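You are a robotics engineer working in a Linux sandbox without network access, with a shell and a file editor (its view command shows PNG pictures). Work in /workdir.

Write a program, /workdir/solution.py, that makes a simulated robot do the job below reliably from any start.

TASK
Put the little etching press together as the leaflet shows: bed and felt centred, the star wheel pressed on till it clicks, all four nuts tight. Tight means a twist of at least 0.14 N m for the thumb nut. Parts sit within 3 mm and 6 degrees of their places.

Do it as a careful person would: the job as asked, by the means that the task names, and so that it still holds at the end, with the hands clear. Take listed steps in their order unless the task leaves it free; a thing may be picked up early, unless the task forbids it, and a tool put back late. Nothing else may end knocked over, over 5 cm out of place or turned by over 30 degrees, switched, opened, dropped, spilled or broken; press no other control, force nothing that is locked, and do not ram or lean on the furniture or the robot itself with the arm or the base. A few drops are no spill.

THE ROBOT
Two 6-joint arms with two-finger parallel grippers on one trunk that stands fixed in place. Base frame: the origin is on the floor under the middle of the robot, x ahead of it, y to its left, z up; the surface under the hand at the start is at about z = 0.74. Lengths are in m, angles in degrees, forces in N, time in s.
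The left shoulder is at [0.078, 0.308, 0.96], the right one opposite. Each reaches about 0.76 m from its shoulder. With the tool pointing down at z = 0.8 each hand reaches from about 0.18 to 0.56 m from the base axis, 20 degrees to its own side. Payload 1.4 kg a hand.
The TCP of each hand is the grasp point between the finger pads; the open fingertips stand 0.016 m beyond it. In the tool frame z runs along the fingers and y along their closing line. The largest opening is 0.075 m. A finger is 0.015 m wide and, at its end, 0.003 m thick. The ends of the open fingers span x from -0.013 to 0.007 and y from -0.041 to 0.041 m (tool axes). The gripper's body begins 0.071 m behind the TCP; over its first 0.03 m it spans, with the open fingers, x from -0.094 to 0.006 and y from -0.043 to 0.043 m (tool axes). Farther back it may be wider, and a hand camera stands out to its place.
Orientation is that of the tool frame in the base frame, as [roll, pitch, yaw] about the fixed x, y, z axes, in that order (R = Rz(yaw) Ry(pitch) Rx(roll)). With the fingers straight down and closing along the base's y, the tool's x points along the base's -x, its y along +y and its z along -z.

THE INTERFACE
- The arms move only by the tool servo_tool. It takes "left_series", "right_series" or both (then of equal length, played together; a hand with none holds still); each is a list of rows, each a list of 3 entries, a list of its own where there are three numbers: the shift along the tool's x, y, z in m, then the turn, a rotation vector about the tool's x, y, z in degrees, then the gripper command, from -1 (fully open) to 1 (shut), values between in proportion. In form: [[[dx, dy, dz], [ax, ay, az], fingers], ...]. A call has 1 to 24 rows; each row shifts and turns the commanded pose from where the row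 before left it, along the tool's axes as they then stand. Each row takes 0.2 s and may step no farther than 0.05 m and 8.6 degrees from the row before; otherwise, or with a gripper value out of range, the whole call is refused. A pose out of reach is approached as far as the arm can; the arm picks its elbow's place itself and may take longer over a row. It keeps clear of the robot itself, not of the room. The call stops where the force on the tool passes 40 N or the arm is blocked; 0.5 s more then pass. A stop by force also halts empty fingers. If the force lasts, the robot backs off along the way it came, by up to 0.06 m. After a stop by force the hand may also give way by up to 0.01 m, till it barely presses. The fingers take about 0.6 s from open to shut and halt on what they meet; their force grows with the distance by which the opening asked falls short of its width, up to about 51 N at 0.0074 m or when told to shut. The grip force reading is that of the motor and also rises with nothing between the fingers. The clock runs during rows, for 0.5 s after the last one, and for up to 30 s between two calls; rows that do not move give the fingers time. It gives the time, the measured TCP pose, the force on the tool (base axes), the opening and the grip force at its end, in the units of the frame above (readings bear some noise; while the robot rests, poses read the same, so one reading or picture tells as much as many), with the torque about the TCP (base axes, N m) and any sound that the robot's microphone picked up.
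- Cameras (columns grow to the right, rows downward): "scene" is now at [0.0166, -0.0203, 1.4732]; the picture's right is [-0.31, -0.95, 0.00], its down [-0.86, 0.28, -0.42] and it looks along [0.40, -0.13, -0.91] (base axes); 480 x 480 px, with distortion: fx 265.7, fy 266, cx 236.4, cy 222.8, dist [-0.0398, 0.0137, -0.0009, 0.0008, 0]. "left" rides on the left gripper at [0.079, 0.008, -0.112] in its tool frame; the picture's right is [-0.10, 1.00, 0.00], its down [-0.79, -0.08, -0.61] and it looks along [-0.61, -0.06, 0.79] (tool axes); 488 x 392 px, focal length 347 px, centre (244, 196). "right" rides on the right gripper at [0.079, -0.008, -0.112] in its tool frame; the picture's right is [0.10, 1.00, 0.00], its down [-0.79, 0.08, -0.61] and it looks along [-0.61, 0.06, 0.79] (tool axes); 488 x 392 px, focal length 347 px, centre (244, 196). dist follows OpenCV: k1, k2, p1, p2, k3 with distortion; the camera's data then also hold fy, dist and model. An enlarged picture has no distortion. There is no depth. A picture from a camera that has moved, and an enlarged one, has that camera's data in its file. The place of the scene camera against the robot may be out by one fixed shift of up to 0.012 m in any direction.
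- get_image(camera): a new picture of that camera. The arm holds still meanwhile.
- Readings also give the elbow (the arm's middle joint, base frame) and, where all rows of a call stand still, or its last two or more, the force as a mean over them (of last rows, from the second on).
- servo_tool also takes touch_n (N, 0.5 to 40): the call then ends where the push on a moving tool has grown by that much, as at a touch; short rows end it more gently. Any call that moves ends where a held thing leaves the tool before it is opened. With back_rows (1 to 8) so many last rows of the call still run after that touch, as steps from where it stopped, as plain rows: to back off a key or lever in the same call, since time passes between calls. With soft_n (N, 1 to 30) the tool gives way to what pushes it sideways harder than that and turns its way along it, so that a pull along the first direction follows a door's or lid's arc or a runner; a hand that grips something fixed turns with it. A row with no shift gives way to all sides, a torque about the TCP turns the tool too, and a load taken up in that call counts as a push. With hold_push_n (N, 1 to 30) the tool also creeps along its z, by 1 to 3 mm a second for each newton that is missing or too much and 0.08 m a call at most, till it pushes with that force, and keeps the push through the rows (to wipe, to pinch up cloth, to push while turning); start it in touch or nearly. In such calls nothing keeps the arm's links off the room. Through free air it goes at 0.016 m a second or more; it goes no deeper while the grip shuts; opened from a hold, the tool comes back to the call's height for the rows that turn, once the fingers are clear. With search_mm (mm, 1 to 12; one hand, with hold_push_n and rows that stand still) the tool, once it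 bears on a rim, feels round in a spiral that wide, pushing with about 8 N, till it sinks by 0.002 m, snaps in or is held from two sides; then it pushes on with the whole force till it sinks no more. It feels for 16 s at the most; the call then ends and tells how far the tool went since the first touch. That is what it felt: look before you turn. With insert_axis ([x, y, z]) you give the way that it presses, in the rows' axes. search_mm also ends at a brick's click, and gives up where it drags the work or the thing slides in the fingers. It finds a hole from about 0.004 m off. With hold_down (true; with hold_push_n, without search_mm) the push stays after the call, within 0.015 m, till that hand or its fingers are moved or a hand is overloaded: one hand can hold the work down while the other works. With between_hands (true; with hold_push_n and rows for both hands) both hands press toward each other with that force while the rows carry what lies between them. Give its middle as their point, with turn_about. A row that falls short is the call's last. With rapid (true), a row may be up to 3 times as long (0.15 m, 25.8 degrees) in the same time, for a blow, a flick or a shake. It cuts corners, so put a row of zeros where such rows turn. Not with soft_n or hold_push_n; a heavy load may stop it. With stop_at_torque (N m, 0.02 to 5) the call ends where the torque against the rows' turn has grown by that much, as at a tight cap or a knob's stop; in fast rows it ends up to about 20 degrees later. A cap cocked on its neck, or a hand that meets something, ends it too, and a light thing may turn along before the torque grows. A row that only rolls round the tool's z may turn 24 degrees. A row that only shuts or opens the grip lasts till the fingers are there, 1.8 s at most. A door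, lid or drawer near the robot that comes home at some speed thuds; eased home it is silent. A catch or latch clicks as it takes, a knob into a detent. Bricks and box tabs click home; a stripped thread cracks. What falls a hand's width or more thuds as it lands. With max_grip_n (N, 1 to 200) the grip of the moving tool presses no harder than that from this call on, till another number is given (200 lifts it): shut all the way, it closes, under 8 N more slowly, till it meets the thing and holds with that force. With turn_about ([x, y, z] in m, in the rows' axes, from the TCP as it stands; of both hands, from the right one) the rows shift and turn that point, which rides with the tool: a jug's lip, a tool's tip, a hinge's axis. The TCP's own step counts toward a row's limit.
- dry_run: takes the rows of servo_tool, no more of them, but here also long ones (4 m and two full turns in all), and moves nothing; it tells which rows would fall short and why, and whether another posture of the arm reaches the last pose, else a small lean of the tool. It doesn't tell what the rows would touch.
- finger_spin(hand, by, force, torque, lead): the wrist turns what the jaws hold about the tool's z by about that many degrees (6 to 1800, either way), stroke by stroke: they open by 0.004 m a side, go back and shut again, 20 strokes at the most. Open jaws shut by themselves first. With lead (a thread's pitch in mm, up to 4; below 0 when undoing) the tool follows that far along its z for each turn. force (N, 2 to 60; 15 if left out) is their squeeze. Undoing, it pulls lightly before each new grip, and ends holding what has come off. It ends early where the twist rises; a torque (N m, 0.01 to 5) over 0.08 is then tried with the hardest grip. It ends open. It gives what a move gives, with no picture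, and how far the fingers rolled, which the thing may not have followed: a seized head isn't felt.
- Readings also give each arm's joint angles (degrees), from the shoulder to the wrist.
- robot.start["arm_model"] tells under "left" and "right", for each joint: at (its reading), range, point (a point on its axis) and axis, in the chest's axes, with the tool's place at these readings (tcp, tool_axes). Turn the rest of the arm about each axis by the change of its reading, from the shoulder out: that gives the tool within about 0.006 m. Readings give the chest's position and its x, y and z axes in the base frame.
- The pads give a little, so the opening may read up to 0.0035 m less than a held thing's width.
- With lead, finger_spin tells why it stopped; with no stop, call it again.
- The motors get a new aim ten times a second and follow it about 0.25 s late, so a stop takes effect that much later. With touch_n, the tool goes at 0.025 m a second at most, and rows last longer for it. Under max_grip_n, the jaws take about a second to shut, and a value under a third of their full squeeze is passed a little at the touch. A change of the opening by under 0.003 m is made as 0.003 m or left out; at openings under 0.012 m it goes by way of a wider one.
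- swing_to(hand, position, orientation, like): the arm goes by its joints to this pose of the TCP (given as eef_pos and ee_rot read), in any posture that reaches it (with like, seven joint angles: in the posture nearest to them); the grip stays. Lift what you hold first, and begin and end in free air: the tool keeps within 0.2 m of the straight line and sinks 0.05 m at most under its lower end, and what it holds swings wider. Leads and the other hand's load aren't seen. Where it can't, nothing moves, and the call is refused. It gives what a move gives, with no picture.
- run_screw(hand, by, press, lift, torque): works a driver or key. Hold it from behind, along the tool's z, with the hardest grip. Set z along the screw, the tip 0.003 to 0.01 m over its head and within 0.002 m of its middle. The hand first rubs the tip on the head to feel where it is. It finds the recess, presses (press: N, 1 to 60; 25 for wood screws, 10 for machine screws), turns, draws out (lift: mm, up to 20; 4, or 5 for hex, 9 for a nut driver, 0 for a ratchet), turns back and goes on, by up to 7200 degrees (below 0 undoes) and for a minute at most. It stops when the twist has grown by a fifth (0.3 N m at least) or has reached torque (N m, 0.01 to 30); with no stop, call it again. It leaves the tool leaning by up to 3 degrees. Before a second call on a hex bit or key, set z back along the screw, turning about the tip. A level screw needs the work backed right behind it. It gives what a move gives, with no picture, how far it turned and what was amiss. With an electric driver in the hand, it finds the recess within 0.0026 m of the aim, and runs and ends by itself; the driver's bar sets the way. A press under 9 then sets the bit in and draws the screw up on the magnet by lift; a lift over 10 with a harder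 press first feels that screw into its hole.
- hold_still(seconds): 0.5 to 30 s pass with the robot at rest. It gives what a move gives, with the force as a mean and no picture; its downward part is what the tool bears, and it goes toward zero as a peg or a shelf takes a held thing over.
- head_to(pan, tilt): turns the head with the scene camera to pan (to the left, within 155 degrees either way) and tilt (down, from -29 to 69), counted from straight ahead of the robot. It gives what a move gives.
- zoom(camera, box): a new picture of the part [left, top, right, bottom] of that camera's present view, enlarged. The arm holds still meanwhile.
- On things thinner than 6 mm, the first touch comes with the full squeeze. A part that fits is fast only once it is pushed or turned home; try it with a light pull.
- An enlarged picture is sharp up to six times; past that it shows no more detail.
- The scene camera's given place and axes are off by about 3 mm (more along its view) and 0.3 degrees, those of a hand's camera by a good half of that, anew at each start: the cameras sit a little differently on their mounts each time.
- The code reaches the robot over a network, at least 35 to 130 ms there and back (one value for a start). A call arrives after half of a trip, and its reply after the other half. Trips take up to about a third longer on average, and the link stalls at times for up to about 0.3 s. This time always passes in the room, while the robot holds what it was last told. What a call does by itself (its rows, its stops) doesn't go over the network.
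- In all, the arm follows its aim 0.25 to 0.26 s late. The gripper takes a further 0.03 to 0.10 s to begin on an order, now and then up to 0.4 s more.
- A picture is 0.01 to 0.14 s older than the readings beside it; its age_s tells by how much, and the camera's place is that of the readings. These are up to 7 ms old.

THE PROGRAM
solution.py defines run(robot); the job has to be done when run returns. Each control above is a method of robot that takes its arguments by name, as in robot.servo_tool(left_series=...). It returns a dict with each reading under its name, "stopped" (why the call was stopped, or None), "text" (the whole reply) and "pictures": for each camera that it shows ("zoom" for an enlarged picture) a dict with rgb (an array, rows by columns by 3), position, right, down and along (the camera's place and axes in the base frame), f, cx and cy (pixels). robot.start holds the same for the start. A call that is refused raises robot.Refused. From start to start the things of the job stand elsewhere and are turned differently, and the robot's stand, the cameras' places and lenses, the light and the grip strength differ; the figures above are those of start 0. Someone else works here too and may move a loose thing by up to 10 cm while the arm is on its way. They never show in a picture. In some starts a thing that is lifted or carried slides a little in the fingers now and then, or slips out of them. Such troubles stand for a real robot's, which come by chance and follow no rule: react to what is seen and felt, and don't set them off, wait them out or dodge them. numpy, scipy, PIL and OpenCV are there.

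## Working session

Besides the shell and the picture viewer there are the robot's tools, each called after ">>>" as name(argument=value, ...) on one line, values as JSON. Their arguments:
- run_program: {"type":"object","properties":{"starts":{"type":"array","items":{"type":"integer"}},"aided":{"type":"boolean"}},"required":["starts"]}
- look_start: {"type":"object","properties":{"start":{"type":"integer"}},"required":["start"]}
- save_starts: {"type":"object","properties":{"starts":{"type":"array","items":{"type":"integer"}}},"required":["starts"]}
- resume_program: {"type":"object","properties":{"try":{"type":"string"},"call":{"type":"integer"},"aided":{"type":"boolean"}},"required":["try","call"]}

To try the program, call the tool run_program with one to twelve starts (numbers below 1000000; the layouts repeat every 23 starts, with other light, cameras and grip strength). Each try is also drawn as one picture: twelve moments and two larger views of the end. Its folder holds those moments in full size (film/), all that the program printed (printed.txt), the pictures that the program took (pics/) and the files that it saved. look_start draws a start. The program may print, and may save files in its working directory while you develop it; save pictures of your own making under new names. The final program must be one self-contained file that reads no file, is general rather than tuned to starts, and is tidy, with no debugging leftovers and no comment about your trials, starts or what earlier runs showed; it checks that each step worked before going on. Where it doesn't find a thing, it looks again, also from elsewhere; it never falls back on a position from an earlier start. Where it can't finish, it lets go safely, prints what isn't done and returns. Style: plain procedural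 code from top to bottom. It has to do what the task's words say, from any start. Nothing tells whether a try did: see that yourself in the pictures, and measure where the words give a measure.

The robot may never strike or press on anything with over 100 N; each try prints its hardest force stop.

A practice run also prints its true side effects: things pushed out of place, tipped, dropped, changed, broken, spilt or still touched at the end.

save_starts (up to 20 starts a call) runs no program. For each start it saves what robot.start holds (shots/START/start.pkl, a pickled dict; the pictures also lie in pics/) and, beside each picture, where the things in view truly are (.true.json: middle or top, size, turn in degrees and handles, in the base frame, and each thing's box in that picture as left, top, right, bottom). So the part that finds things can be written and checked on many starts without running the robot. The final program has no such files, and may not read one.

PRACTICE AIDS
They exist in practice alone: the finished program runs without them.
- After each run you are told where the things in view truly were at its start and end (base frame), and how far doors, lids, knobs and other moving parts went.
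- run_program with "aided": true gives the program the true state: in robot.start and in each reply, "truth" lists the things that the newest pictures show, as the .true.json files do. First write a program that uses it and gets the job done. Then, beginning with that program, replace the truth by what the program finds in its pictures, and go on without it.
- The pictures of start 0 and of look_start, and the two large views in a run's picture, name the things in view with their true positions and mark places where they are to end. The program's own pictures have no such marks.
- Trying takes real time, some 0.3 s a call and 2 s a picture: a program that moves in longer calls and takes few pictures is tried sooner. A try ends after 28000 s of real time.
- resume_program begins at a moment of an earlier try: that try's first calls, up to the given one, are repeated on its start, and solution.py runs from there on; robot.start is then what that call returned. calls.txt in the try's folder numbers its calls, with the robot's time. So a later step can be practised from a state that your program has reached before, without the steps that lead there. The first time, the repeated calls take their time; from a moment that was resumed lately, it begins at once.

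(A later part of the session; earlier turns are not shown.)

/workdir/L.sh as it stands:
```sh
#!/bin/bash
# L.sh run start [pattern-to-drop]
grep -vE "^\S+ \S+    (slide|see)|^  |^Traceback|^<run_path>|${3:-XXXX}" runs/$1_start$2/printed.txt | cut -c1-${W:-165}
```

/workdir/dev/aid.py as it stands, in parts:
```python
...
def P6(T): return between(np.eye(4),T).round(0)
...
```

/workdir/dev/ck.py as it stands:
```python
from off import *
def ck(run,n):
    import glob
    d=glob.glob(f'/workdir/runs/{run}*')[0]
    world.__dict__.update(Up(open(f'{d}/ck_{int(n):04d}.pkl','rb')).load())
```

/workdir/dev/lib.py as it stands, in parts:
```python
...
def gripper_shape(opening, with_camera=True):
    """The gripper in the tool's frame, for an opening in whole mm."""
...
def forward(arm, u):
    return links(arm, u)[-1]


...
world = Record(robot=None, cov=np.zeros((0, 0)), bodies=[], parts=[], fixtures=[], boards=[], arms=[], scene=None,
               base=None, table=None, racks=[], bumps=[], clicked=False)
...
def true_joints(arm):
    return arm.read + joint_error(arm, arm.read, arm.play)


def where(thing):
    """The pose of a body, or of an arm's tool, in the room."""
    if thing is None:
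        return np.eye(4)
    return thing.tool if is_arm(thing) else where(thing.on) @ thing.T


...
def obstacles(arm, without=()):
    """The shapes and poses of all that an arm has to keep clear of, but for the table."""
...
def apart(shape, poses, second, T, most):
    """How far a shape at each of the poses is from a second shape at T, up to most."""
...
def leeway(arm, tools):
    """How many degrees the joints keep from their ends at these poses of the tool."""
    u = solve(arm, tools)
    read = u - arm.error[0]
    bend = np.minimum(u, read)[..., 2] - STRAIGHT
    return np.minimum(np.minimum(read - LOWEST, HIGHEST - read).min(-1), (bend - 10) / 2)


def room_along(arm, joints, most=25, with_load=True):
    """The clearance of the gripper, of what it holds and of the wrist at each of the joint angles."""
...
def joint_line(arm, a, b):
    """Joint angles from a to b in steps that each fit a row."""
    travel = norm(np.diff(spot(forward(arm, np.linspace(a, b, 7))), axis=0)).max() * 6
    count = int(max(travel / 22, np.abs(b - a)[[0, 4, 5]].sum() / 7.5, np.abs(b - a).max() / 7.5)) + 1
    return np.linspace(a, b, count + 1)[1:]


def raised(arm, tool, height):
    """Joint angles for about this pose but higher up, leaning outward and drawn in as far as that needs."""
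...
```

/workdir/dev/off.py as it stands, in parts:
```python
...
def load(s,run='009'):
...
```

```bash
cd /workdir; for s in 0 9 12 13 17; do echo == $s; grep -A1 "STOP servo_tool.*touch" runs/033_start$s/printed.txt | grep -v "^--" | paste - - | sed -E 's/STOP servo_tool stopped in //; s/\([a-z]+ hand\): touch//; s/\t\[[0-9]+ t[0-9]+\] +slide//' | cut -c1-140 | head -48; done
```

```text
== 0
[50 t129]   row 3  right miss [  0.5  -0.2 -14.3  -0.1  -0.2  -0. ] F [-1.6  1.8  0. ]
[116 t260]   row 5  left miss [   1.4   -0.3 -123.9    0.4    0.3   -0.5] F [-3.1  3.2 -2.4]
[119 t262]   row 3  left miss [   1.4   -0.5 -125.2   -0.     0.3   -0.7] F [-3.6  3.4 -1.7]
[196 t395]   row 6  right miss [ -0.6  -0.2 -11.8   0.1   0.1   0.1] F [-5.2 -2.7 -0.7]
[209 t413]   row 4  right miss [ -0.8   0.5 -14.3   0.1   0.2  -0. ] F [-5.7 -2.3 -0.5]
[226 t444]   row 2  right miss [ -1.7  -0.2 -15.5  -0.2  -0.1   0.1] F [2.2 0.8 0.4]
[238 t461]   row 12  right miss [ 0.5  0.4 -4.3  0.2  0.  -0. ] F [-0.9 -0.6  1.3]
[241 t464]   row 4  right miss [ 0.5 -0.3 -3.3  0.1  0.1 -0.4] F [-4.4 -2.1 -1.1]
[256 t486]   row 5  right miss [ 2.6  0.7  1.7  0.  -0.6  0.2] F [-0.3 -0.6  0.1]
[270 t510]   row 11  right miss [ 0.3  0.4 -1.4  0.1 -0.1 -0.2] F [-0.2  0.6  2.5]
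[402 t719]   row 3  left miss [ -0.7   0.7 -13.6   0.2   0.2  -0. ] F [-2.6  3.  -1.5]
[431 t770]   row 4  right miss [ 1.1  0.4 -6.8 -0.1 -0.1  0. ] F [-1.1 -0.9  0.2]
== 9
[77 t189]   row 5  left miss [  0.2  -0.2 -12.    0.   -0.   -0. ] F [ 0.2 -0.1  1.1]
[100 t232]   row 12  right miss [-0.3  0.  -2.9 -0.1 -0.  -0.1] F [-1.   0.  -0.7]
[165 t358]   row 10  left miss [ 0.3  0.5  1.9 -0.1 -0.3  0. ] F [-1.2  0.2 -1.2]
[211 t428]   row 10  left miss [ -2.    0.8 -10.5   0.3   0.5  -0.1] F [-6.   1.7  0.4]
[238 t462]   row 4  left miss [ 0.9 -0.  -3.9  0.1 -0.3 -0. ] F [-3.   0.5 -0.5]
[248 t476]   row 6  left miss [ 0.2  0.3 -1.4  0.1 -0.3 -0.1] F [ 0.2  0.4 -0.8]
[262 t499]   row 12  left miss [-0.6 -0.6 -2.2  0.   0.6  0.1] F [-2.1  0.9 -0.5]
[279 t536]   row 8  right miss [ 0.9  1.4  1.7 -0.  -0.3 -0. ] F [ 4.5  1.5 -2. ]
[287 t554]   row 5  right miss [  0.    0.4 -10.6   0.1   0.1   0. ] F [0.4 0.3 0.4]
[301 t579]   row 8  right miss [ 1.1 -0.4  0.6 -0.2 -0.3 -0. ] F [0.4 0.8 0.6]
[370 t695]   row 4  left miss [  0.2  -0.2 -11.1   0.1   0.1  -0. ] F [-4.6  2.1 -0.9]
[397 t740]   row 4  right miss [ 3.2  0.5  1.1  0.1 -0.7  0.1] F [ 3.5 -0.9 -0.3]
[412 t769]   row 4  right miss [ -2.3   0.3 -12.3   0.    0.4   0. ] F [-6.6  1.8 -0.3]
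== 12
[82 t213]   row 4  left miss [ -0.2  -0.1 -13.2  -0.1  -0.2   0. ] F [-2.8  1.8  1.7]
[147 t340]   row 3  left miss [-2.8  2.5 -5.  -0.1 -0.2 -0. ] F [-4.9  3.   2.3]
[183 t403]   row 5  left miss [   0.2   -0.4 -120.     0.5    0.4   -0.2] F [-2.4  1.9 -5.6]
[205 t452]   row 5  right miss [ 0.9 -0.4 -4.   0.1 -0.2 -0.1] F [-2.4 -3.6 -0.8]
[216 t469]   row 5  right miss [ 0.5  1.1 -1.9  0.1 -0.1 -0. ] F [-0.8  0.  -0.6]
[230 t490]   row 3  right miss [  0.3   0.4 -13.7   0.1  -0.3   0. ] F [-0.4  0.6  0.1]
[272 t555]   row 13  left miss [-0.5  0.4 -0.9  0.1  0.5  0.2] F [ 0.1 -0.7  1.6]
[302 t607]   row 7  right miss [-0.  -0.7 -9.9 -0.  -0.   0. ] F [ 0.7  0.4 -0.9]
[313 t620]   row 6  right miss [  0.7  -0.4 -10.8  -0.1   0.1  -0. ] F [ 1.1 -0.6  0. ]
[378 t730]   row 5  left miss [-0.   2.1 -8.8  0.7 -0.1  0.1] F [-3.6  2.9 -0.1]
[485 t913]   row 6  right miss [ -1.1   1.5 -11.    0.3   0.2   0.5] F [-0.8  1.3  1.3]
[496 t926]   row 7  right miss [ -1.7   1.  -11.3   0.2   0.5   0.4] F [-0.8 -0.7  0. ]
[511 t951]   row 6  right miss [ -1.2   0.7 -11.1   0.3   0.4   0.4] F [-0.5 -3.1 -2. ]
[548 t1013]   row 7  left miss [ 0.3 -0.7 -6.1 -0.  -0.   0.2] F [-3.3 -1.3 -0.9]
[602 t1096]   row 6  left miss [  0.6  -0.3 -12.4  -0.3  -0.1   0.2] F [-0.9  0.6 -1.1]
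[613 t1109]   row 7  left miss [  0.3   0.4 -12.3   0.1   0.    0.2] F [-2.8  3.4 -1.5]
[631 t1148]   row 7  left miss [  0.6  -0.3 -13.    0.2   0.4   0.1] F [ 2.5 -4.   3.5]
[642 t1160]   row 3  left miss [ -0.2  -1.4 -12.9  -0.2  -0.1  -0.1] F [ 4.1 -4.5  1.2]
[653 t1172]   row 7  left miss [ -0.    0.7 -12.7   0.3   0.1   0.2] F [-2.3  3.1 -2.3]
[663 t1182]   row 3  left miss [  0.9  -0.5 -13.2  -0.3  -0.1   0.3] F [ 3.9 -4.   0.3]
[675 t1196]   row 6  left miss [  0.8  -1.  -12.7  -0.   -0.    0.1] F [ 0.1  1.6 -0.4]
[685 t1207]   row 7  left miss [-1.4  0.8 -8.   0.2  0.4  0.2] F [ 2.3 -4.2  0.5]
[718 t1253]   row 3  left miss [  0.3  -0.2 -14.6  -0.2   0.4   0.2] F [-1.3  1.9 -1.6]
[728 t1263]   row 10  left miss [-0.6  0.2 -2.9 -0.3  0.3 -0.1] F [-1.3  1.6 -2. ]
[731 t1265]   row 5  left miss [ 0.3 -0.8 -1.9 -0.5 -0.  -0.3] F [ 0.1 -0.1  0.7]
[753 t1302]   row 6  left miss [  0.   -0.2 -10.4  -0.   -0.1  -0. ] F [ 2.4 -2.6  1.2]
[884 t1512]   row 4  right miss [ 0.1 -0.1 -4.8  0.2 -0.2  0. ] F [-2.4 -3.2  0.3]
[907 t1550]   row 4  right miss [ 0.4  0.2 -0.3  0.1 -0.1  0.1] F [-0.2 -0.5  0.7]
[1748 t4005]   row 5 	[1748 t4005]   TEXT servo_tool stops so far: 1, the hardest at 43 N
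== 13
[41 t121]   row 5  right miss [-0.1 -0.2 -0.7 -0.  -0.2 -0.2] F [ 0.8  1.7 -1.3]
[49 t138]   row 5  right miss [ -0.    0.  -11.8  -0.1  -0.1  -0.1] F [-2.6  2.2  0.4]
[176 t370]   row 5  left miss [-1.7  1.5 -9.5  0.1  0.5 -0. ] F [-5.1  4.2 -0.6]
[186 t381]   row 6  left miss [-2.5  1.6 -7.8  0.1  0.6  0. ] F [-5.4  3.7 -1. ]
[204 t413]   row 5  left miss [-0.4  0.6 -7.1  0.1  0.1 -0. ] F [ 2.6 -1.8 -0.4]
[218 t431]   row 2  left miss [ 1.4 -1.1 -6.9 -0.2 -0.4 -0. ] F [-1.4  1.7 -1.7]
[230 t446]   row 4  left miss [-0.4  0.5 -6.1  0.1 -0.   0. ] F [-2.3  2.  -1.6]
[240 t455]   row 4  left miss [ -2.9   2.1 -11.3   0.4   0.9  -0. ] F [-3.9  2.9 -0.6]
[279 t512]   row 12  left miss [ 0.3 -0.6 -0.5 -0.3  0.   0.1] F [0.  0.2 2.1]
[342 t618]   row 7  right miss [ 4.7  9.6  0.8  0.3 -0.7  0.3] F [ 0.4 -0.4 -1.5]
[353 t634]   row 7  right miss [ 4.3 10.4  0.9  0.3 -0.9  0.3] F [-0.4 -0.6 -0.4]
[357 t653]   row 3  right miss [ 8.1 10.5 -2.9  3.9 -6.9  2. ] F [ 0.3 -2.  -1.8]
[373 t688]   row 7  right miss [ 3.9 10.3  1.3  0.4 -0.9  0.4] F [-0.1 -0.2  0. ]
[377 t708]   row 3  right miss [ 9.1  9.9 -3.7  4.5 -5.3  2. ] F [ 0.  -1.5 -0.9]
[388 t722]   row 8  right miss [ 4.3 10.5  1.2  0.6 -0.8  0.3] F [-0.1 -0.2  0.3]
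[392 t742]   row 3  right miss [11.7  8.7 -2.7  4.9 -4.7  2.2] F [-0.1 -2.  -1.9]
[402 t754]   row 7  right miss [ 4.4 10.3  2.   0.9 -0.7  0.5] F [ 0.5 -0.5  0. ]
[406 t774]   row 4  right miss [ 5.9 11.1 -0.6  4.9 -2.8  1.9] F [-0.4 -2.2 -0.3]
[420 t798]   row 12  right miss [ 0.3 -0.2 -0.  -0.2 -0.3 -0. ] F [-0.4 -1.5  2.8]
[438 t823]   row 6  left miss [ 2.2  0.  -6.5  0.2 -0.6  0.1] F [-0.6  0.7  0.9]
[466 t872]   row 5  right miss [-1.5 -0.4 -7.1 -0.  -0.  -0.2] F [-3.7  1.1  0.2]
[489 t919]   row 2  right miss [ -0.3  -0.1 -15.1  -0.2   0.2  -0.2] F [-2.   1.1 -0.1]
[499 t939]   row 3  right miss [ -0.7   0.4 -12.3   0.    0.    0. ] F [ 0.   0.3 -0.9]
[509 t958]   row 4  right miss [ -2.1  -0.4 -11.   -0.1   0.2  -0.2] F [-5.3  1.4 -0.5]
[519 t979]   row 5  right miss [ 0.6  0.4 -3.7 -0.   0.  -0.1] F [ 1.7  0.  -0.2]
[530 t1002]   row 5  right miss [-1.   0.  -9.2 -0.   0.1  0.1] F [-4.2  1.  -0.2]
[542 t1028]   row 6  right miss [-0.3 -0.4  0.8 -0.3 -0.2  0. ] F [0.1 0.  0.3]
[716 t1362]   row 6  left miss [-0.7 -0.7 -9.4 -0.1  0.1  0.1] F [1.8 1.3 2.9]
[771 t1446]   row 13  left miss [ 0.   0.7 -1.6  0.1  0.3  0.2] F [ 0.1  0.1 -1.1]
[774 t1449]   row 3  left miss [ -0.6   0.2 -10.8   0.5   1.    0.2] F [ 0.9 -0.4  2.1]
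[787 t1468]   row 13  left miss [-0.1  0.1 -1.3 -0.1  0.2 -0.1] F [0.3 0.2 0.5]
[790 t1470]   row 2  left miss [ -0.7  -0.6 -10.6   0.    0.7  -0.3] F [0.4 0.7 2.7]
[805 t1499]   row 4  left miss [ 0.3  0.4 -9.7  0.2  0.3  0. ] F [-0.5  1.7  2.7]
[808 t1502]   row 5  left miss [ -0.4  -0.3 -10.    0.2   0.8   0.2] F [-0.1  0.2  5.2]
[823 t1521]   row 5  left miss [ -1.   -0.5 -11.3   0.3   0.9  -0.1] F [-3.8  6.1  0.9]
[833 t1532]   row 4  left miss [  0.3   0.3 -13.1  -0.1  -0.1   0.2] F [-0.2 -0.3 -2. ]
[843 t1543]   row 8  left miss [ -2.1   1.6 -11.8   0.4   0.6  -0. ] F [-0.9  1.3  0.3]
[853 t1554]   row 7  left miss [ -0.9   1.3 -12.6   0.3   0.6   0. ] F [-1.7  0.6 -0.6]
[868 t1572]   row 4  left miss [ -1.    1.3 -10.7   0.2   0.9  -0.2] F [-4.5  3.8  0.5]
[882 t1598]   row 3  left miss [  0.9  -0.3 -13.9  -0.3  -0.2   0.1] F [-1.6  1.  -2.5]
[886 t1616]   row 3  left miss [ 1.6  3.1 -2.1 -0.9  1.1 -0.2] F [-5.   4.5 -1.2]
[1023 t1861]   row 3  left miss [  0.9   0.7 -13.6   0.3  -0.1   0.1] F [ 3.1  0.4 -1.3]
[2086 t4975]   row 2  left miss [  0.5  -0.5 -11.6  -0.1  -0.1   0.2] F [ 3.9 -5.5  1.5]
== 17
[41 t133]   row 7  left miss [ -0.4   0.  -21.   -0.3  -0.3  -0.3] F [-2.2  0.7 -0.2]
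[110 t271]   row 5  left miss [   1.5   -0.5 -120.6    0.     0.1    0.1] F [-1.1 -0.1 -4.8]
[192 t399]   row 5  left miss [ 0.7 -0.4 -2.1 -0.2 -0.1 -0.1] F [ 0.2  0.5 -1.5]
[238 t480]   row 7  right miss [-1.7 -0.8 -9.4  0.1  0.4  0.1] F [-0.8 -1.1  0.2]
[249 t493]   row 8  right miss [-1.2 -1.2 -9.3 -0.   0.5  0.1] F [-1.1 -0.5  1.2]
[264 t520]   row 7  right miss [ -1.1  -0.7 -10.5   0.1  -0.1   0. ] F [-0.3  0.4  1. ]
[328 t623]   row 5  left miss [ -0.5   0.4 -10.2   0.2   0.1   0. ] F [-3.   1.9  0.4]
[355 t669]   row 3  right miss [  0.5  -1.4 -12.9   0.1  -0.1  -0.2] F [ 1.6  0.6 -0.8]
[365 t687]   row 5  right miss [ 2.2 -0.5 -3.9 -0.2 -0.5 -0.1] F [ 2.8 -0.6 -0.7]
[377 t710]   row 4  right miss [ 2.5  0.3 -7.2  0.1 -0.7 -0.1] F [-1.7 -0.6 -1. ]
[461 t849]   row 10  right miss [-1.6 -0.9 -7.6 -0.1  0.4 -0.2] F [-0.5  0.3  1.3]
[464 t852]   row 3  right miss [ -1.5  -1.  -30.3   0.1   0.5  -0.1] F [-2.6 -0.5 -2. ]
[475 t866]   row 9  right miss [-1.3 -0.7 -7.4 -0.1  0.4  0. ] F [-1.8 -1.4 -0.2]
[478 t868]   row 3  right miss [ -1.3  -0.8 -30.8   0.3   0.5  -0. ] F [-2.9 -2.  -3.1]
[494 t898]   row 3  right miss [ -0.5  -0.7 -12.7   0.   -0.2  -0.1] F [-3.  -3.1 -4.1]
[505 t912]   row 8  right miss [-1.5  0.1 -8.  -0.   0.1  0.2] F [0.9 0.7 2.1]
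[508 t915]   row 3  right miss [ -0.7  -1.7 -31.2   0.6   0.3  -0. ] F [0.5 0.4 0.5]
[519 t929]   row 7  right miss [-1.7 -0.7 -9.5 -0.   0.2 -0.1] F [-2.8 -1.4 -4.3]
[531 t947]   row 12  right miss [-0.3 -0.6  1.   0.3 -0.2  0.1] F [-0.4 -0.7 -2.3]
[557 t998]   row 6  left miss [ 0.4  0.1 -8.3  0.  -0.2  0.1] F [-2.6 -0.7  0.7]
[614 t1087]   row 3  left miss [ -0.3   0.  -15.2   0.2   0.1  -0.2] F [-2.7  4.3 -1.2]
[625 t1100]   row 6  left miss [ -1.3  -0.1 -13.3  -0.3   0.8  -0. ] F [-2.1  4.5 -1.4]
[647 t1136]   row 3  left miss [-2.9 -1.6 -7.  -0.8  1.4 -0.1] F [-2.2  3.   0.4]
[663 t1156]   row 3  left miss [-3.9 -3.  -6.1 -0.8  1.5 -0.4] F [-3.4  3.   0.9]
[674 t1169]   row 5  left miss [ -0.   -1.3 -13.8  -0.2   0.3  -0.1] F [-1.1  0.  -1.3]
[685 t1181]   row 4  left miss [ -0.8  -1.1 -13.7  -0.5   0.3  -0.1] F [ 0.6 -0.2  0.1]
[696 t1193]   row 6  left miss [ -1.5  -0.8 -12.9  -0.1   0.6  -0.2] F [-0.6 -0.1 -0.7]
[708 t1208]   row 6  left miss [ -0.5   0.3 -13.8   0.1   0.5  -0.1] F [-2.5  3.9 -2.6]
[723 t1234]   row 4  left miss [ -1.1  -1.1 -14.   -0.2   0.8  -0.1] F [ 1.2 -3.8  1.8]
[745 t1258]   row 3  left miss [-2.1  1.3 -2.5  0.2  1.3  0.2] F [ 3.  -5.7 -1. ]
[760 t1278]   row 5  left miss [ 1.6 -0.  -1.7 -0.3 -0.2  0.1] F [ 0.2  0.  -0.1]
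[798 t1339]   row 6  left miss [ -0.8   0.4 -10.2   0.4   0.1  -0.1] F [-1.9 -1.4 -0.1]
[825 t1381]   row 2  left miss [ -0.3  -0.  -15.2   0.1   0.1  -0.2] F [-2.1  3.1 -1.7]
[887 t1484]   row 2  right miss [ 1.6  2.2 -9.7  0.3 -0.2 -0.1] F [ 3.2  2.3 -0.7]
[940 t1592]   row 6  left miss [-0.9  1.5 -8.4  0.6  0.7 -0.1] F [0.9 4.1 2.8]
[982 t1657]   row 2  left miss [ 0.2 -0.  -1.2 -0.  -0.  -0.1] F [ 0.3  1.  -0.2]
[1141 t2015]   row 3  left miss [ -1.7  -0.1 -10.4   0.1   0.3  -0.4] F [-1.7  2.  -2.3]
[1230 t2270]   row 3  left miss [ -1.3   0.3 -12.3   0.3   0.1  -0.3] F [-1.5  1.7 -1.4]
```

```bash
cd /workdir; W=135 ./L.sh 033 17 'stroke|arrive|measure|STOP|TEXT|press |checkpoint|register|together' | awk '{n=substr($1,2)+0; if (n<1260) print}' | cut -d' ' -f1,3- | head -125
```

```text
[29 [[14.85 14.85]
 0.   43.47]] [array([ 488.48, -371.66,  740.  ]), array([495.73, 161.4 , 740.  ])] []
[29 better_stances [array([410., -50.,  15.]), array([404., -50.,   0.])] 
[42 grip base left False cost 6.0 open 22.6 hold [-78.  43.  51.  98.  98. -45.] lean 50 
[51 haul miss [-81.8 118.5   0.    0.   -0.   15.2] cpu4
[51 better_stances [array([410., -50.,  15.]), array([404., -50.,   0.])] 
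[63 grip base left True cost 6.0 open 17.9 hold [-78.  43.  51.  98.  98. -45.] lean 50 
[73 grip base right True cost 5.2 open 17.8 hold [  78.  -40.   56. -116. -116.  -21.] lean 20 
[84 haul miss [10.1  2.3 -0.1  0.  -0.   0.7] 
[84 better_stances [] 
[96 grip cheek left True cost 1.5 open 32.2 hold [-23.   6. 110. 110. 110. -30.] lean 31 
[108 line_up miss [  -0.3    0.4 -142.8    0.     0.     0.1] 
[116 lower True drop 0.0 miss [-0.7  0.5 -3.5  0.7  0.8  0.1] 
[120 release 0 [('cheek', array([-0.6,  0.1, -0.1,  0.1,  0.1,  0.2]))] 
[130 grip cheek left True cost 2.6 open 32.2 hold [-23.   7. 109. 104. 104. -38.] lean 39 
[141 line_up miss [  -0.4    0.2 -140.2   -0.3   -0.1   -0. ] 
[146 lower True drop 0.0 miss [-0.5  0.1  0.5 -0.6 -0.2  0.2] 
[150 release 1 [('cheek', array([-0.5,  0.6, -0.5,  0.1, -0.1, -1. ]))] 
[160 grip guide left True cost 14.0 open 13.0 hold [  0.   7.  13. 110. 110. -30.] lean 29 
[173 line_up miss [  0.7   0.4 -17.6  -0.1   0.    0.3] 
[177 lower True drop 0.0 miss [ 0.2  0.8 -0.5  0.2  0.  -0.4] 
[181 release 0 [('guide', array([-0.5,  0.4, -0.3, -0.8,  0. , -0.3]))] 
[184 grip guide left False cost 9.5 open 19.0 hold [  -0.   -7.   12. -127. -127.   -0.] lean 0 
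[193 grip guide left True cost 8.3 open 12.9 hold [  0.  -1.  15. 127. 127.  -0.] lean 2 
[204 line_up miss [ -0.4   0.4 -16.2  -0.1   0.   -0.1] 
[208 lower True drop 0.0 miss [-0.8  0.5  1.4 -0.3  0.   0. ] 
[212 release 1 [('guide', array([-0.4, -0.1, -0.7, -2.7,  0. , -0.8]))] 
[224 grip drive right True cost 18.8 open 29.3 hold [   0.   -5.   11. -116.  116.   21.] lean 19 
[237 line_up miss [  0.4   0.  -89.3  -0.1   0.   -0.1] 
[240 lower False drop 38.0 miss [ -0.7   0.7 -80.2   0.7   0.   -0. ] 
[248 line_up miss [  0.7   0.1 -87.8   0.3   0.   -0.1] 
[251 lower False drop 38.0 miss [ -0.7  -0.3 -80.2   0.3   0.    0. ] 
[263 line_up miss [  0.5   0.3 -88.5  -0.    0.    0. ] 
[266 lower False drop 38.0 miss [ -0.5   0.3 -81.1   0.3   0.   -0. ] 
[276 line_up miss [  0.8  -1.8 -88.8  -0.1   0.   -0. ] 
[280 lower True drop 38.0 miss [ -0.3   0.6 -36.8   0.3   0.    0.2] 
[285 release 0 [('drive', array([-0.2,  0.5, -1. ,  1.1,  0. ,  0.1]))] 
[297 grip wheel right True cost 7.3 open 20.5 hold [ -5.   5.  31.  54. 131. -20.] lean 40 
[308 line_up miss [ 0.3 17.1  0.3  0.1  0.  -0.4] 
[312 lower True drop 0.0 miss [-1.   0.5  0.3 -0.1  0.   0.2] 
[329 hold_down True F [ 0.04  1.16 19.82] 
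[345 release 0 [('wheel', array([-1.3, -0.2, -0.1, -0.2,  0. , -0.8]))] 
[356 grip bed right False cost 17.0 open 74.9 hold [ 63.   2.  13. 169.  13. -45.] lean 31 
[366 grip bed right False cost 17.7 open 65.9 hold [ 73.   2.  15.   1. 170. -12.] lean 14 
[378 grip bed right False cost 17.4 open 71.9 hold [ 63.   2.  13. 169.  13. -45.] lean 31 
[387 grip bed right True cost 19.3 open 56.0 hold [-83.   2.  14. 169.   2. -30.] lean 22 
[400 line_up miss [  0.6   0.2 -58.7  -0.1  -0.    0.1] 
[404 lower True drop 2.0 miss [-0.2  0.2 -0.9  0.2  0.4  0.3] 
[408 release 0 [('wheel', array([-1.4, -0.1, -0.2, -0.2,  0. , -0.9]))] 
[418 grip felt right True cost 12.1 open 53.6 hold [ -60.    0.   15. -179.   -0.   16.] lean 10 
[430 line_up miss [  0.6  -0.1 -48.7  -0.   -0.1   0. ] 
[434 lower True drop 4.0 miss [-1.1 -0.7 -5.2 -0.5  1.6  0.1] 
[438 release 0 [('wheel', array([-1.4, -0.1, -0.2, -0.2,  0. , -0.9]))] 
[448 grip top right True cost 2.9 open 29.3 hold [ -2.   5.  11. 114. 110. -10.] lean 19 
[460 line_up miss [  0.4  -0.3 -43.2  -0.1   0.   -0.2] 
[466 lower False drop 3.0 miss [ -1.   -0.4 -33.2   1.7   0.    0.2] 
[474 line_up miss [ -0.2   0.4 -42.7  -0.1   0.    0.1] 
[480 lower False drop 3.0 miss [ -1.   -0.3 -33.4   1.3   0.    0.3] 
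[493 line_up miss [ -0.   -0.1 -42.8  -0.1   0.   -0.1] 
[496 lower False drop 3.0 miss [ -0.3   0.8 -39.9   0.    0.   -0.2] 
[504 line_up miss [ -0.3  -1.5 -43.7  -0.3   0.    0.2] 
[510 lower False drop 3.0 miss [ -0.6  -0.2 -34.6   1.9   0.   -0. ] 
[518 line_up miss [  0.3   0.6 -43.6   0.1   0.   -0.2] 
[521 lower False drop 3.0 miss [ -0.5   1.6 -36.3   0.2   0.   -0.1] 
[530 line_up miss [ -0.7  -0.1 -43.8  -0.1   0.    0.1] 
[536 lower True drop 3.0 miss [-0.2  0.8 -3.6  0.4  0.  -0.2] 
[540 release 0 [('wheel', array([-1.5, -0. ,  0.1, -0.2,  0. , -0.9]))] 
[551 grip block left True cost 2.4 open 22.0 hold [ -2.   0.  13.   0. 180.   0.] lean 1 
[560 put_down [372. 484. 754.   0.   0.   0.] 
[560 set_aside True block cpu8
[569 grip block left True cost 2.3 open 22.0 hold [ -4.   0.  16.   0. 170.  -0.] lean 10 
[582 line_up miss [ -0.1  -0.2 -21.2   0.1  -0.2  -0. ] 
[586 lower True drop 0.0 miss [-2.2 -0.7  1.6  0.2  1.2 -0.4] 
[590 release 0 [('block', array([-1.9, -0.7, -0.9,  0.3, -0.5, -0.7]))] 
[601 grip block left True cost 4.7 open 21.8 hold [   8.    0.   18. -169.   -0.   62.] lean 40 
[613 line_up miss [  0.3  -0.2 -21.7   0.   -0.1  -0.1] 
[616 lower False drop 3.0 miss [ -0.2   0.4 -20.9   0.   -0.1  -0.1] 
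[624 line_up miss [ -0.2   0.3 -21.2  -0.1   0.2   0. ] 
[627 lower False drop 3.0 miss [ -1.2   0.4 -20.1  -0.4   0.9   0. ] 
[642 line_up miss [  0.5  -0.6 -23.1  -0.1   0.1   0.1] 
[649 lower False drop 3.0 miss [-2.5 -1.  -9.4 -0.6  1.8  0.1] 
[658 line_up miss [ -0.2  -1.7 -22.7  -0.1  -0.   -0. ] 
[665 lower False drop 3.0 miss [-3.4 -1.3 -8.9 -0.6  1.8 -0.1] 
[673 line_up miss [  0.9   0.6 -22.6   0.1  -0.   -0. ] 
[676 lower False drop 3.0 miss [  0.6  -0.  -19.5   0.2   0.1   0. ] 
[684 line_up miss [ -1.4   0.  -22.7  -0.   -0.1   0. ] 
[687 lower False drop 3.0 miss [ -1.2  -1.  -19.2  -0.6   0.3   0.1] 
[695 line_up miss [  1.8  -0.3 -22.4   0.   -0.2   0. ] 
[698 lower False drop 3.0 miss [  0.5  -0.2 -19.3   0.1   0.5  -0.1] 
[707 line_up miss [ -0.3   1.1 -22.6   0.1  -0.1   0. ] 
[710 lower False drop 3.0 miss [ -0.5   2.  -20.3   0.1   0.5   0.1] 
[722 line_up miss [  0.1  -0.3 -20.8  -0.1   0.2   0.1] 
[726 push_in stopped in row 10 (left hand): it sank and bears again, or i (8,) F [-0.66 -1.27  5.11] T [-0.01  0.08  0.  ] miss 
[732 lower False drop 3.0 miss [-3.1  0.2 -9.1  0.1  0.7 -0.1] 
[740 line_up miss [ -0.3  -0.5 -21.7   0.1  -0.1  -0.3] 
[747 lower True drop 3.0 miss [-2.2  0.6 -4.7  0.3  1.3  0.2] 
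[751 release 1 [('block', array([-1.9,  0.4, -1.6, -0.3, -2.3,  0.3]))] 
[761 grip bridge left True cost 9.3 open 15.0 hold [-15.   0.  14.   0. 170.  -0.] lean 11 
[773 line_up miss [ -0.3   0.6 -21.8  -0.2   0.2   0. ] 
[777 lower True drop 0.0 miss [-1.1  0.6 -0.7  0.9 -0.2  0.1] 
[781 release 0 [('block', array([-1.9,  0.4, -1.6, -0.3, -2.3,  0.3]))] 
[791 grip bridge left True cost 9.2 open 15.2 hold [  16.    0.   13.   -0. -160.   -0.] lean 19 
[801 put_down [372. 508. 745.   0.   0.  90.] 
[811 grip bridge left True cost 12.6 open 15.2 hold [  18.    0.   16.   -0. -160.   -0.] lean 19 
[824 line_up miss [ -0.2   0.4 -22.6   0.2   0.   -0.2] 
[827 lower False drop 0.0 miss [  0.   -0.5 -19.6   0.3  -0.6  -0.5] 
[836 line_up miss [  0.7  -0.4 -19.5  -0.2   0.2   0.1] 
[840 lower True drop 0.0 miss [ 0.3  0.  -1.   0.3  0.8 -0.3] 
[844 release 1 [('block', array([-1.9,  0.4, -1.6, -0.3, -2.3,  0.3]))] 
[858 grip nut right True cost 6.5 open 22.7 hold [ -3.  -1.  16. -22. 169.   2.] lean 9 
[868 line_up miss [ -0.    0.2 -12.7   0.2   0.1   0. ] 
[871 lower True drop 9.0 miss [ 0.4  0.5 -8.5  0.3 -0.1  0. ] 
[876 release 0 [('nut', array([ 0.5, -0.1, -7.4, -0.5, -0.3,  0. ]))] 
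[888 grip nut right False cost 11.8 open 31.7 hold [ -5.  -5.  14. -58. 140.  16.] lean 30 
[898 grip nut right True cost 10.0 open 22.5 hold [ -5.  -5.  14. -58. 140.  16.] lean 30 
[910 line_up miss [  0.5   0.  -11.9   0.2   0.    0. ] 
[913 lower True drop 9.0 miss [ 1.2  1.1 -8.7  0.1 -0.2  0. ] 
[918 release 1 [('nut', array([ 0.9,  0. , -7.8, -0.4, -0.2,  0. ]))] 
[933 grip nut left True cost 19.5 open 22.4 hold [ -8.   8.  14.  50. 122. -24.] lean 50 
[943 put_down [444. 520. 747.   0.   0.   0.] 
[943 set_aside True nut cpu10
[953 grip nut left True cost 6.1 open 22.5 hold [ -1.   3.  16. 105. 136.  -9.] lean 9 
[956 TROUBLE the nut slipped out of the left hand ['insert', 'travel', 'servo', 'lose_load']
Trouble: nut slipped out of the left hand
[970 grip nut left True cost 6.5 open 22.5 hold [ -3.   1.  16.  22. 169.  -2.] lean 10 
```

```bash
cd /workdir; for s in 0 9; do W=150 ./L.sh 033 $s 'stroke|arrive|measure|STOP|TEXT|press |register|together|line_up|lower' | tail -32 | cut -d' ' -f1,3-; done; grep -E "^\[(42[0-9]|43[0-9]|44[0-9]) " runs/033_start0/printed.txt | cut -c1-150 | tail -22
```

```text
[357 TROUBLE the wheel slipped out of the right hand ['insert', 'travel', 'servo', 'lose_load']
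Trouble: wheel slipped out of the right hand
[357 checkpoint trouble?
[371 grip wheel right True cost 6.5 open 20.4 hold [ -5.   5.  31.  54. 131. -20.] lean 40 
[403 hold_down True F [-1.04  0.78 18.62] 
[420 release 0 [('wheel', array([-1.3,  0.1,  0.1, -0.5,  0. , -0.5]))] 
[420 checkpoint wheel
[432 grip bed right False cost 3.4 open 67.4 hold [  55.    0.   12.    0. -180.    0.] lean 1 
[432 checkpoint bed
[442 grip bed right True cost 3.7 open 55.4 hold [  55.    0.   12.    0. -180.    0.] lean 0 
[444 TROUBLE no free way for the right arm ['advance', 'insert', 'travel', 'route']
Trouble: free way for the right arm
[444 checkpoint trouble?
[445 TROUBLE no free way for the right arm ['g', 'put_down', 'travel', 'route']
Trouble: free way for the right arm
[445 checkpoint trouble?
[445 TROUBLE no free way for the right arm ['g', 'put_down', 'travel', 'route']
Trouble: free way for the right arm
[445 checkpoint trouble?
[445 TROUBLE no free way for the right arm ['g', 'put_down', 'travel', 'route']
Trouble: free way for the right arm
[445 checkpoint trouble?
[445 TROUBLE no free way for the right arm ['g', 'put_down', 'travel', 'route']
Trouble: free way for the right arm
[445 checkpoint trouble?
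[445 TROUBLE no free way for the right arm ['g', 'put_down', 'travel', 'route']
Trouble: free way for the right arm
[445 checkpoint trouble?
[445 TROUBLE no free way for the right arm ['g', 'put_down', 'travel', 'route']
Trouble: free way for the right arm
[445 checkpoint end
[445 END [('cheek', array([-0.7, -0.8,  0.2])), ('cheek', array([-0.6,  0.6, -0.4])), ('guide', array([-1. , -0.4, -0.1])), ('guide', array([ 0.
[335 grip wheel right True cost 8.3 open 20.3 hold [ -5.   5.  29.  50. 122. -24.] lean 50 
[371 hold_down True F [-1.09  0.44 20.32] 
[388 release 0 [('wheel', array([-0.9,  0.2,  0. ,  0.2,  0. , -0.7]))] 
[388 checkpoint wheel
[388 set_aside False bed 
[399 draw_nearer True [ 631. -235.  761.   -1.    0.   63.] 
[399 checkpoint bed
[413 grip bed right False cost 20.8 open 62.5 hold [-63.   0.  13.   0. 150.  -0.] lean 30 
[413 checkpoint bed
[425 grip bed right True cost 61.4 open 55.4 hold [ -6.  -0.  14. 177.   0.  31.] lean 20 
[427 TROUBLE no place for the bed ['get_at', 'g', 'set_aside', 'put_away']
Trouble: place for the bed
[427 checkpoint trouble?
[428 TROUBLE no place for the bed ['free_hands', 'free_hands', 'stow', 'put_away']
Trouble: place for the bed
[428 checkpoint trouble?
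[428 TROUBLE no place for the bed ['free_hands', 'free_hands', 'stow', 'put_away']
Trouble: place for the bed
[428 checkpoint trouble?
[428 TROUBLE no place for the bed ['free_hands', 'free_hands', 'stow', 'put_away']
Trouble: place for the bed
[428 checkpoint trouble?
[428 TROUBLE no place for the bed ['free_hands', 'free_hands', 'stow', 'put_away']
Trouble: place for the bed
[428 checkpoint trouble?
[428 TROUBLE no place for the bed ['free_hands', 'free_hands', 'stow', 'put_away']
Trouble: place for the bed
[428 checkpoint trouble?
[428 TROUBLE no place for the bed ['free_hands', 'free_hands', 'stow', 'put_away']
Trouble: place for the bed
[428 checkpoint end
[428 END [('cheek', array([-0.4,  0.8,  0.2])), ('cheek', array([-0.4, -0.5, -1.3])), ('guide', array([ 0.1,  0.5, -1. ])), ('guide', array([ 0.
[439 t779] arrive [-1.7 -0.2 -3.2 -0.2  0.2  0.1] 
[440 t781] arrive [-0.7 -0.3 -1.6  0.2 -0.1 -0.1] 
[441 t783]    slide right miss [-0.4  1.2  0.1 -0.4  0.2  0.3] F [-3.4  0.9  1.1]
[442 t784] grip bed right True cost 3.7 open 55.4 hold [  55.    0.   12.    0. -180.    0.] lean 0 
[443 t786]    slide right miss [-0.2 -0.8  7.3 -0.3 -0.2 -0.1] F [ 6.6 -0.6 -2.7]
[444 t786]    see right bed True 0.85 n142 s1.2 [-0.9  0.1 -1.4 -0.2  0.4 -0.1] 
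[444 t786] TROUBLE no free way for the right arm ['advance', 'insert', 'travel', 'route']
[444 t786] checkpoint trouble?
[445 t789]    slide right miss [ 2.2  0.4  1.7 -0.  -0.2  0. ] F [ 1.1 -0.5 -3.7]
[445 t789] TROUBLE no free way for the right arm ['g', 'put_down', 'travel', 'route']
[445 t789] checkpoint trouble?
[445 t789] TROUBLE no free way for the right arm ['g', 'put_down', 'travel', 'route']
[445 t789] checkpoint trouble?
[445 t789] TROUBLE no free way for the right arm ['g', 'put_down', 'travel', 'route']
[445 t789] checkpoint trouble?
[445 t789] TROUBLE no free way for the right arm ['g', 'put_down', 'travel', 'route']
[445 t789] checkpoint trouble?
[445 t789] TROUBLE no free way for the right arm ['g', 'put_down', 'travel', 'route']
[445 t789] checkpoint trouble?
[445 t789] TROUBLE no free way for the right arm ['g', 'put_down', 'travel', 'route']
[445 t789] checkpoint end
[445 t789] END [('cheek', array([-0.7, -0.8,  0.2])), ('cheek', array([-0.6,  0.6, -0.4])), ('guide', array([-1. , -0.4, -0.1])), ('guide', array([ 0.
```

```bash
cd /workdir/dev; cat off.py plan.py; cat > t1.py <<'E'
from ck import *
ck('033_start0',445)
arm=world.arms[1];print(P6(arm.tool),true_joints(arm),leeway(arm,arm.tool),P6(where(arm.load)))
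print('room',room_along(arm,true_joints(arm)[None]),room_along(arm,true_joints(arm)[None],with_load=False))
for shape,T in obstacles(arm):
    a=apart(arm.load.shape,where(arm.load)[None],shape,T,60)[0];b=apart(gripper_shape(55),arm.tool[None],shape,T,60)[0]
    if min(a,b)<60: print(P6(T),shape.low,shape.high,a,b)
for up in (30,70,120,170):
    u=raised(arm,arm.tool,up);print(up,u, None if u is None else (P6(forward(arm,u)),room_along(arm,joint_line(arm,true_joints(arm),u))))
E
python3 t1.py
```

```text
from lib import *
exec(open('/workdir/dev/aid.py').read())
import lib
def reset():
    world.cov=np.zeros((0,0))
    for k in ('bodies','parts','fixtures','boards','arms'): setattr(world,k,[])
    world.base=None
def load(s,run='009'):
    st,tiles,truth,reply,wide=pickle.load(open(f'/workdir/runs/{run}_start{s}/cap.pkl','rb'))
    reset()
    class R: start=st
    wake(R);note_reply(reply)
    T={}
    for tl in truth:
        for t in tl or []: T[(t['name'],tuple(t['centre']))]=t
    return tiles,list(T.values()),wide
def mosaic(tiles,f=1200):
    spans=np.array([[(np.array(c)-[t['cx'],t['cy']])/t['f']*f for c in ([0,0],t['rgb'].shape[1::-1])] for t in tiles])
    low=np.floor(spans[:,0].min(0));size=np.ceil(spans[:,1].max(0)-low).astype(int)
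    rgb=np.zeros((size[1],size[0],3),np.uint8)
    for t,(a,b) in zip(tiles,spans-low):
        k=f/t['f'];i,j=np.ceil(a+2).astype(int),np.floor(b-2).astype(int)
        M=np.array([[k,0,0],[0,k,0]]);M[:,2]=a-i+0.5*k-0.5
        rgb[i[1]:j[1],i[0]:j[0]]=cv2.warpAffine(t['rgb'],M,tuple(map(int,j-i)),flags=cv2.INTER_CUBIC,borderMode=cv2.BORDER_REPLICATE)
    return make_view(world.scene,rgb,f,-low)
if __name__=='__main__':
    ims=[]
    for s in (3,16):
        tiles,truth,wide=load(s);v=mosaic(tiles);print(v.size,[round(t['f']) for t in tiles],[t['name'] for t in truth]);ims.append(cv2.resize(v.rgb,None,fx=.65,fy=.65,interpolation=cv2.INTER_AREA))
    sheet(ims,'/tmp/a.png',1)
from off import *
from col import truth_pose
import json,glob
def truths(s):
    T={}
    for f in glob.glob(f'/workdir/shots/{s}/pics/*.true.json'):
        d=json.load(open(f))
        for t in (d if isinstance(d,list) else d.get('things',d)): T[t['name'],tuple(t['centre'])]=t
    return list(T.values())
STAND={0:(0,0)}
for v,ks in {(0,50):(1,5,12),(50,50):(7,17),(50,100):(13,),(100,100):(6,8,10,14),(100,150):(2,),(150,150):(16,),(100,200):(4,9,11,15,18),(100,250):(3,19)}.items():
    for k in ks: STAND[k]=v
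NOM=dict(base=[(420,-150,744,0)],cheek=[(555,60,749,90),(555,170,749,90)],guide=[(400,28,756,90),(400,80,756,90)],drive=[(382,-327,764,-90)],wheel=[(335,-480,749,45)],bed=[(552,-415,762,90)],felt=[(470,-440,759.5,90)],top=[(385,-389,764,90)],block=[(381,218,763,144),(395,140,763,90)],bridge=[(475,60,762,90),(475,170,762,90)],nut=[(297,223,756,0),(295,171,756,0),(438,120,756,0),(330,60,756,0)])
def scene(s):
    reset();st=pickle.load(open('/workdir/shots/0/start.pkl','rb'))
    class R: start=st
    wake(R)
    for a in world.arms:
        a.read=solve(a,shift([200,500*a.side,1010])@pointing(40*a.side,10));a.tool=forward(a,a.read)
    d=np.r_[STAND[s],0];world.d=d
    for c in ((440,110),(445,-410)): world.boards.append(add_body(shift(np.r_[c,TABLE]+d),six(1,1),shape=make_shape([box(-150,150,-120,120,0,9)],4)))
    world.fixtures.append(Record(shape=make_shape([box(630,1000,-420,30,740,1020)],50),T=shift(d),on=None,found=True))
    world.rim=np.array([[245,-900,740],[245,700,740],[1000,700,740],[1000,-900,740.]])+d;world.table=ConvexHull(world.rim[:,:2]).equations
    ts=truths(s);guessed=[]
    for k,noms in NOM.items():
        mine=[t for t in ts if NAMES.get(t['name'])==k];poses=[]
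        for t in mine:
            T=truth_pose(t)
            if k in('block','nut') and t['tilt']>20: T=grounded(SHAPES[k],T@turn(X,90))
            poses.append(T)
        for n in sorted(noms,key=lambda n:-min([norm(spot(T)-n[:3]-d) for T in poses],default=0)):
            if len(poses)<len(noms): poses.append(shift(n[:3]+d)@turn(Z,n[3]));guessed.append(k)
        for T in poses: world.parts.append(add_body(T,six(1,1),kind=k,shape=SHAPES[k],found=True,seated=False,number=None,sought=False));world.base=world.parts[0]
    world.base=world.parts[0];world.racks=[(p.shape,where(p)) for p in world.parts if p.kind in RACKED];return guessed
def sim(s):
    g=scene(s);t0=time.time();o=[f'{P6(where(world.base))[[0,1,5]]}']
    places=stances();costs=job_costs(places);best=cheapest(costs,3);o.append('best '+' '.join(f'{P6(places[i])[[0,1,5]]}{costs[i]:.0f}' for i in best))
    for _ in range(5):
        goals=better_stances(places,costs)
        if not len(goals): break
        for goal in goals:
            if carry_picks(straight_path(goal)): world.base.T=goal;o.append(f'MOVE{P6(goal)[[0,1,5]]}');break
        else:
            lib.clear_and_haul=lambda pk,path,sw:(setattr(world.base,'T',path[-1]),o.append(f'PULL{pk[0].arm.name[0]}{P6(path[-1])[[0,1,5]]}'))
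            if not pull_nearer(): o.append('NOCARRY');break
    o.append(f'J{job_costs(where(world.base)[None])[0]:.0f}')
    for kind in SEATS:
      while open_seats(kind):
        n=open_seats(kind)[0];loose=[p for p in parts_of(kind) if not p.seated]
        if kind=='wheel': o.append(f"strays {[p.kind for p in blockers(where(world.base)[None],True)]}")
        c=sorted([(c,p) for p in loose for c in direct_picks(p,n,where(p))[:4]],key=lambda x:x[0].cost);p=loose[0];q=None
        for c0,p0 in c:
            q=seat_plan(c0.arm,p0,n,c0.square,c0.width)
            if q: p=p0;o.append(f"{kind} {c0.arm.name[0]}{c0.cost:.0f}"+(f" d{q.drop:.0f}" if q.drop else ''));break
        if not q:
            pl=free_places(p,shunned_by_base());ow=onward_costs(p,pl,where(world.base));c1=detour_picks(p,pl,ow) if len(pl) else [];o.append(f"{kind} {'NOSEAT ' if c else ''}VIA({len(pl)},{ow.min():.0f}) "+(f"{c1[0].arm.name[0]}{c1[0].cost:.0f}" if c1 else 'NONE'))
            if not c1 and kind in RAISED and getattr(p,'drawn',0)<2:
                h=min(hooks(p),key=lambda h:h.cost,default=None);p.drawn=getattr(p,'drawn',0)+1
                if h: o.append(f'HOOK {h.arm.name[0]}{h.cost:.0f} lean{angle_between(h.tools[0,:3,2],-Z):.0f} end{h.tools[0,0,3]:.0f} turn{yaw_of(h.swing):.0f}');p.T=p.T@h.swing;continue
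        p.T=SEATS[kind][n];p.on=world.base;p.seated=True;p.number=n
    print(s,STAND[s],'guessed',g,' | '.join(o),f'{time.time()-t0:.0f}s\n',flush=True)
if __name__=='__main__':
    for a in sys.argv[1:]: sim(int(a))
[ 552. -355.  823. -124.  130.    1.] [ -1.43  58.51  53.08  68.72  -0.43 -88.87] 14.59508462768234 [ 548. -410.  811.    0.    1.   87.]
room [12.] [12.]
[ 469. -439.  755.   -1.   -0.   87.] [-70.  -27.   -2.5] [70.  27.   2.5] 46.0 49.0
[ 447. -415.  740.    0.    0.   87.] [-125. -155.    0.] [125. 155.   9.] 55.0 57.0
[0. 0. 0. 0. 0. 0.] [ 617.57 -539.57  740.  ] [1046.83   40.9  1020.  ] 46.0 12.0
30 [ -1.43  57.6   47.97  74.75  -0.43 -88.87] (array([ 552., -355.,  853., -124.,  130.,    1.]), array([12., 12.]))
70 [ -1.43  58.6   36.95  84.76  -0.43 -88.87] (array([ 552., -355.,  893., -124.,  130.,    1.]), array([10.,  9., 10., 12.]))
120 [ -1.25  50.45  40.95  82.93   0.11 -88.72] (array([ 552., -355.,  943., -122.,  127.,   -6.]), array([10., 10., 10., 12., 14., 14.]))
170 [ -1.06  44.9   40.14  83.32   0.68 -88.61] (array([ 552., -355.,  993., -119.,  124.,  -13.]), array([10.,  9.,  9., 10., 12.,  9., 18., 25.]))
```

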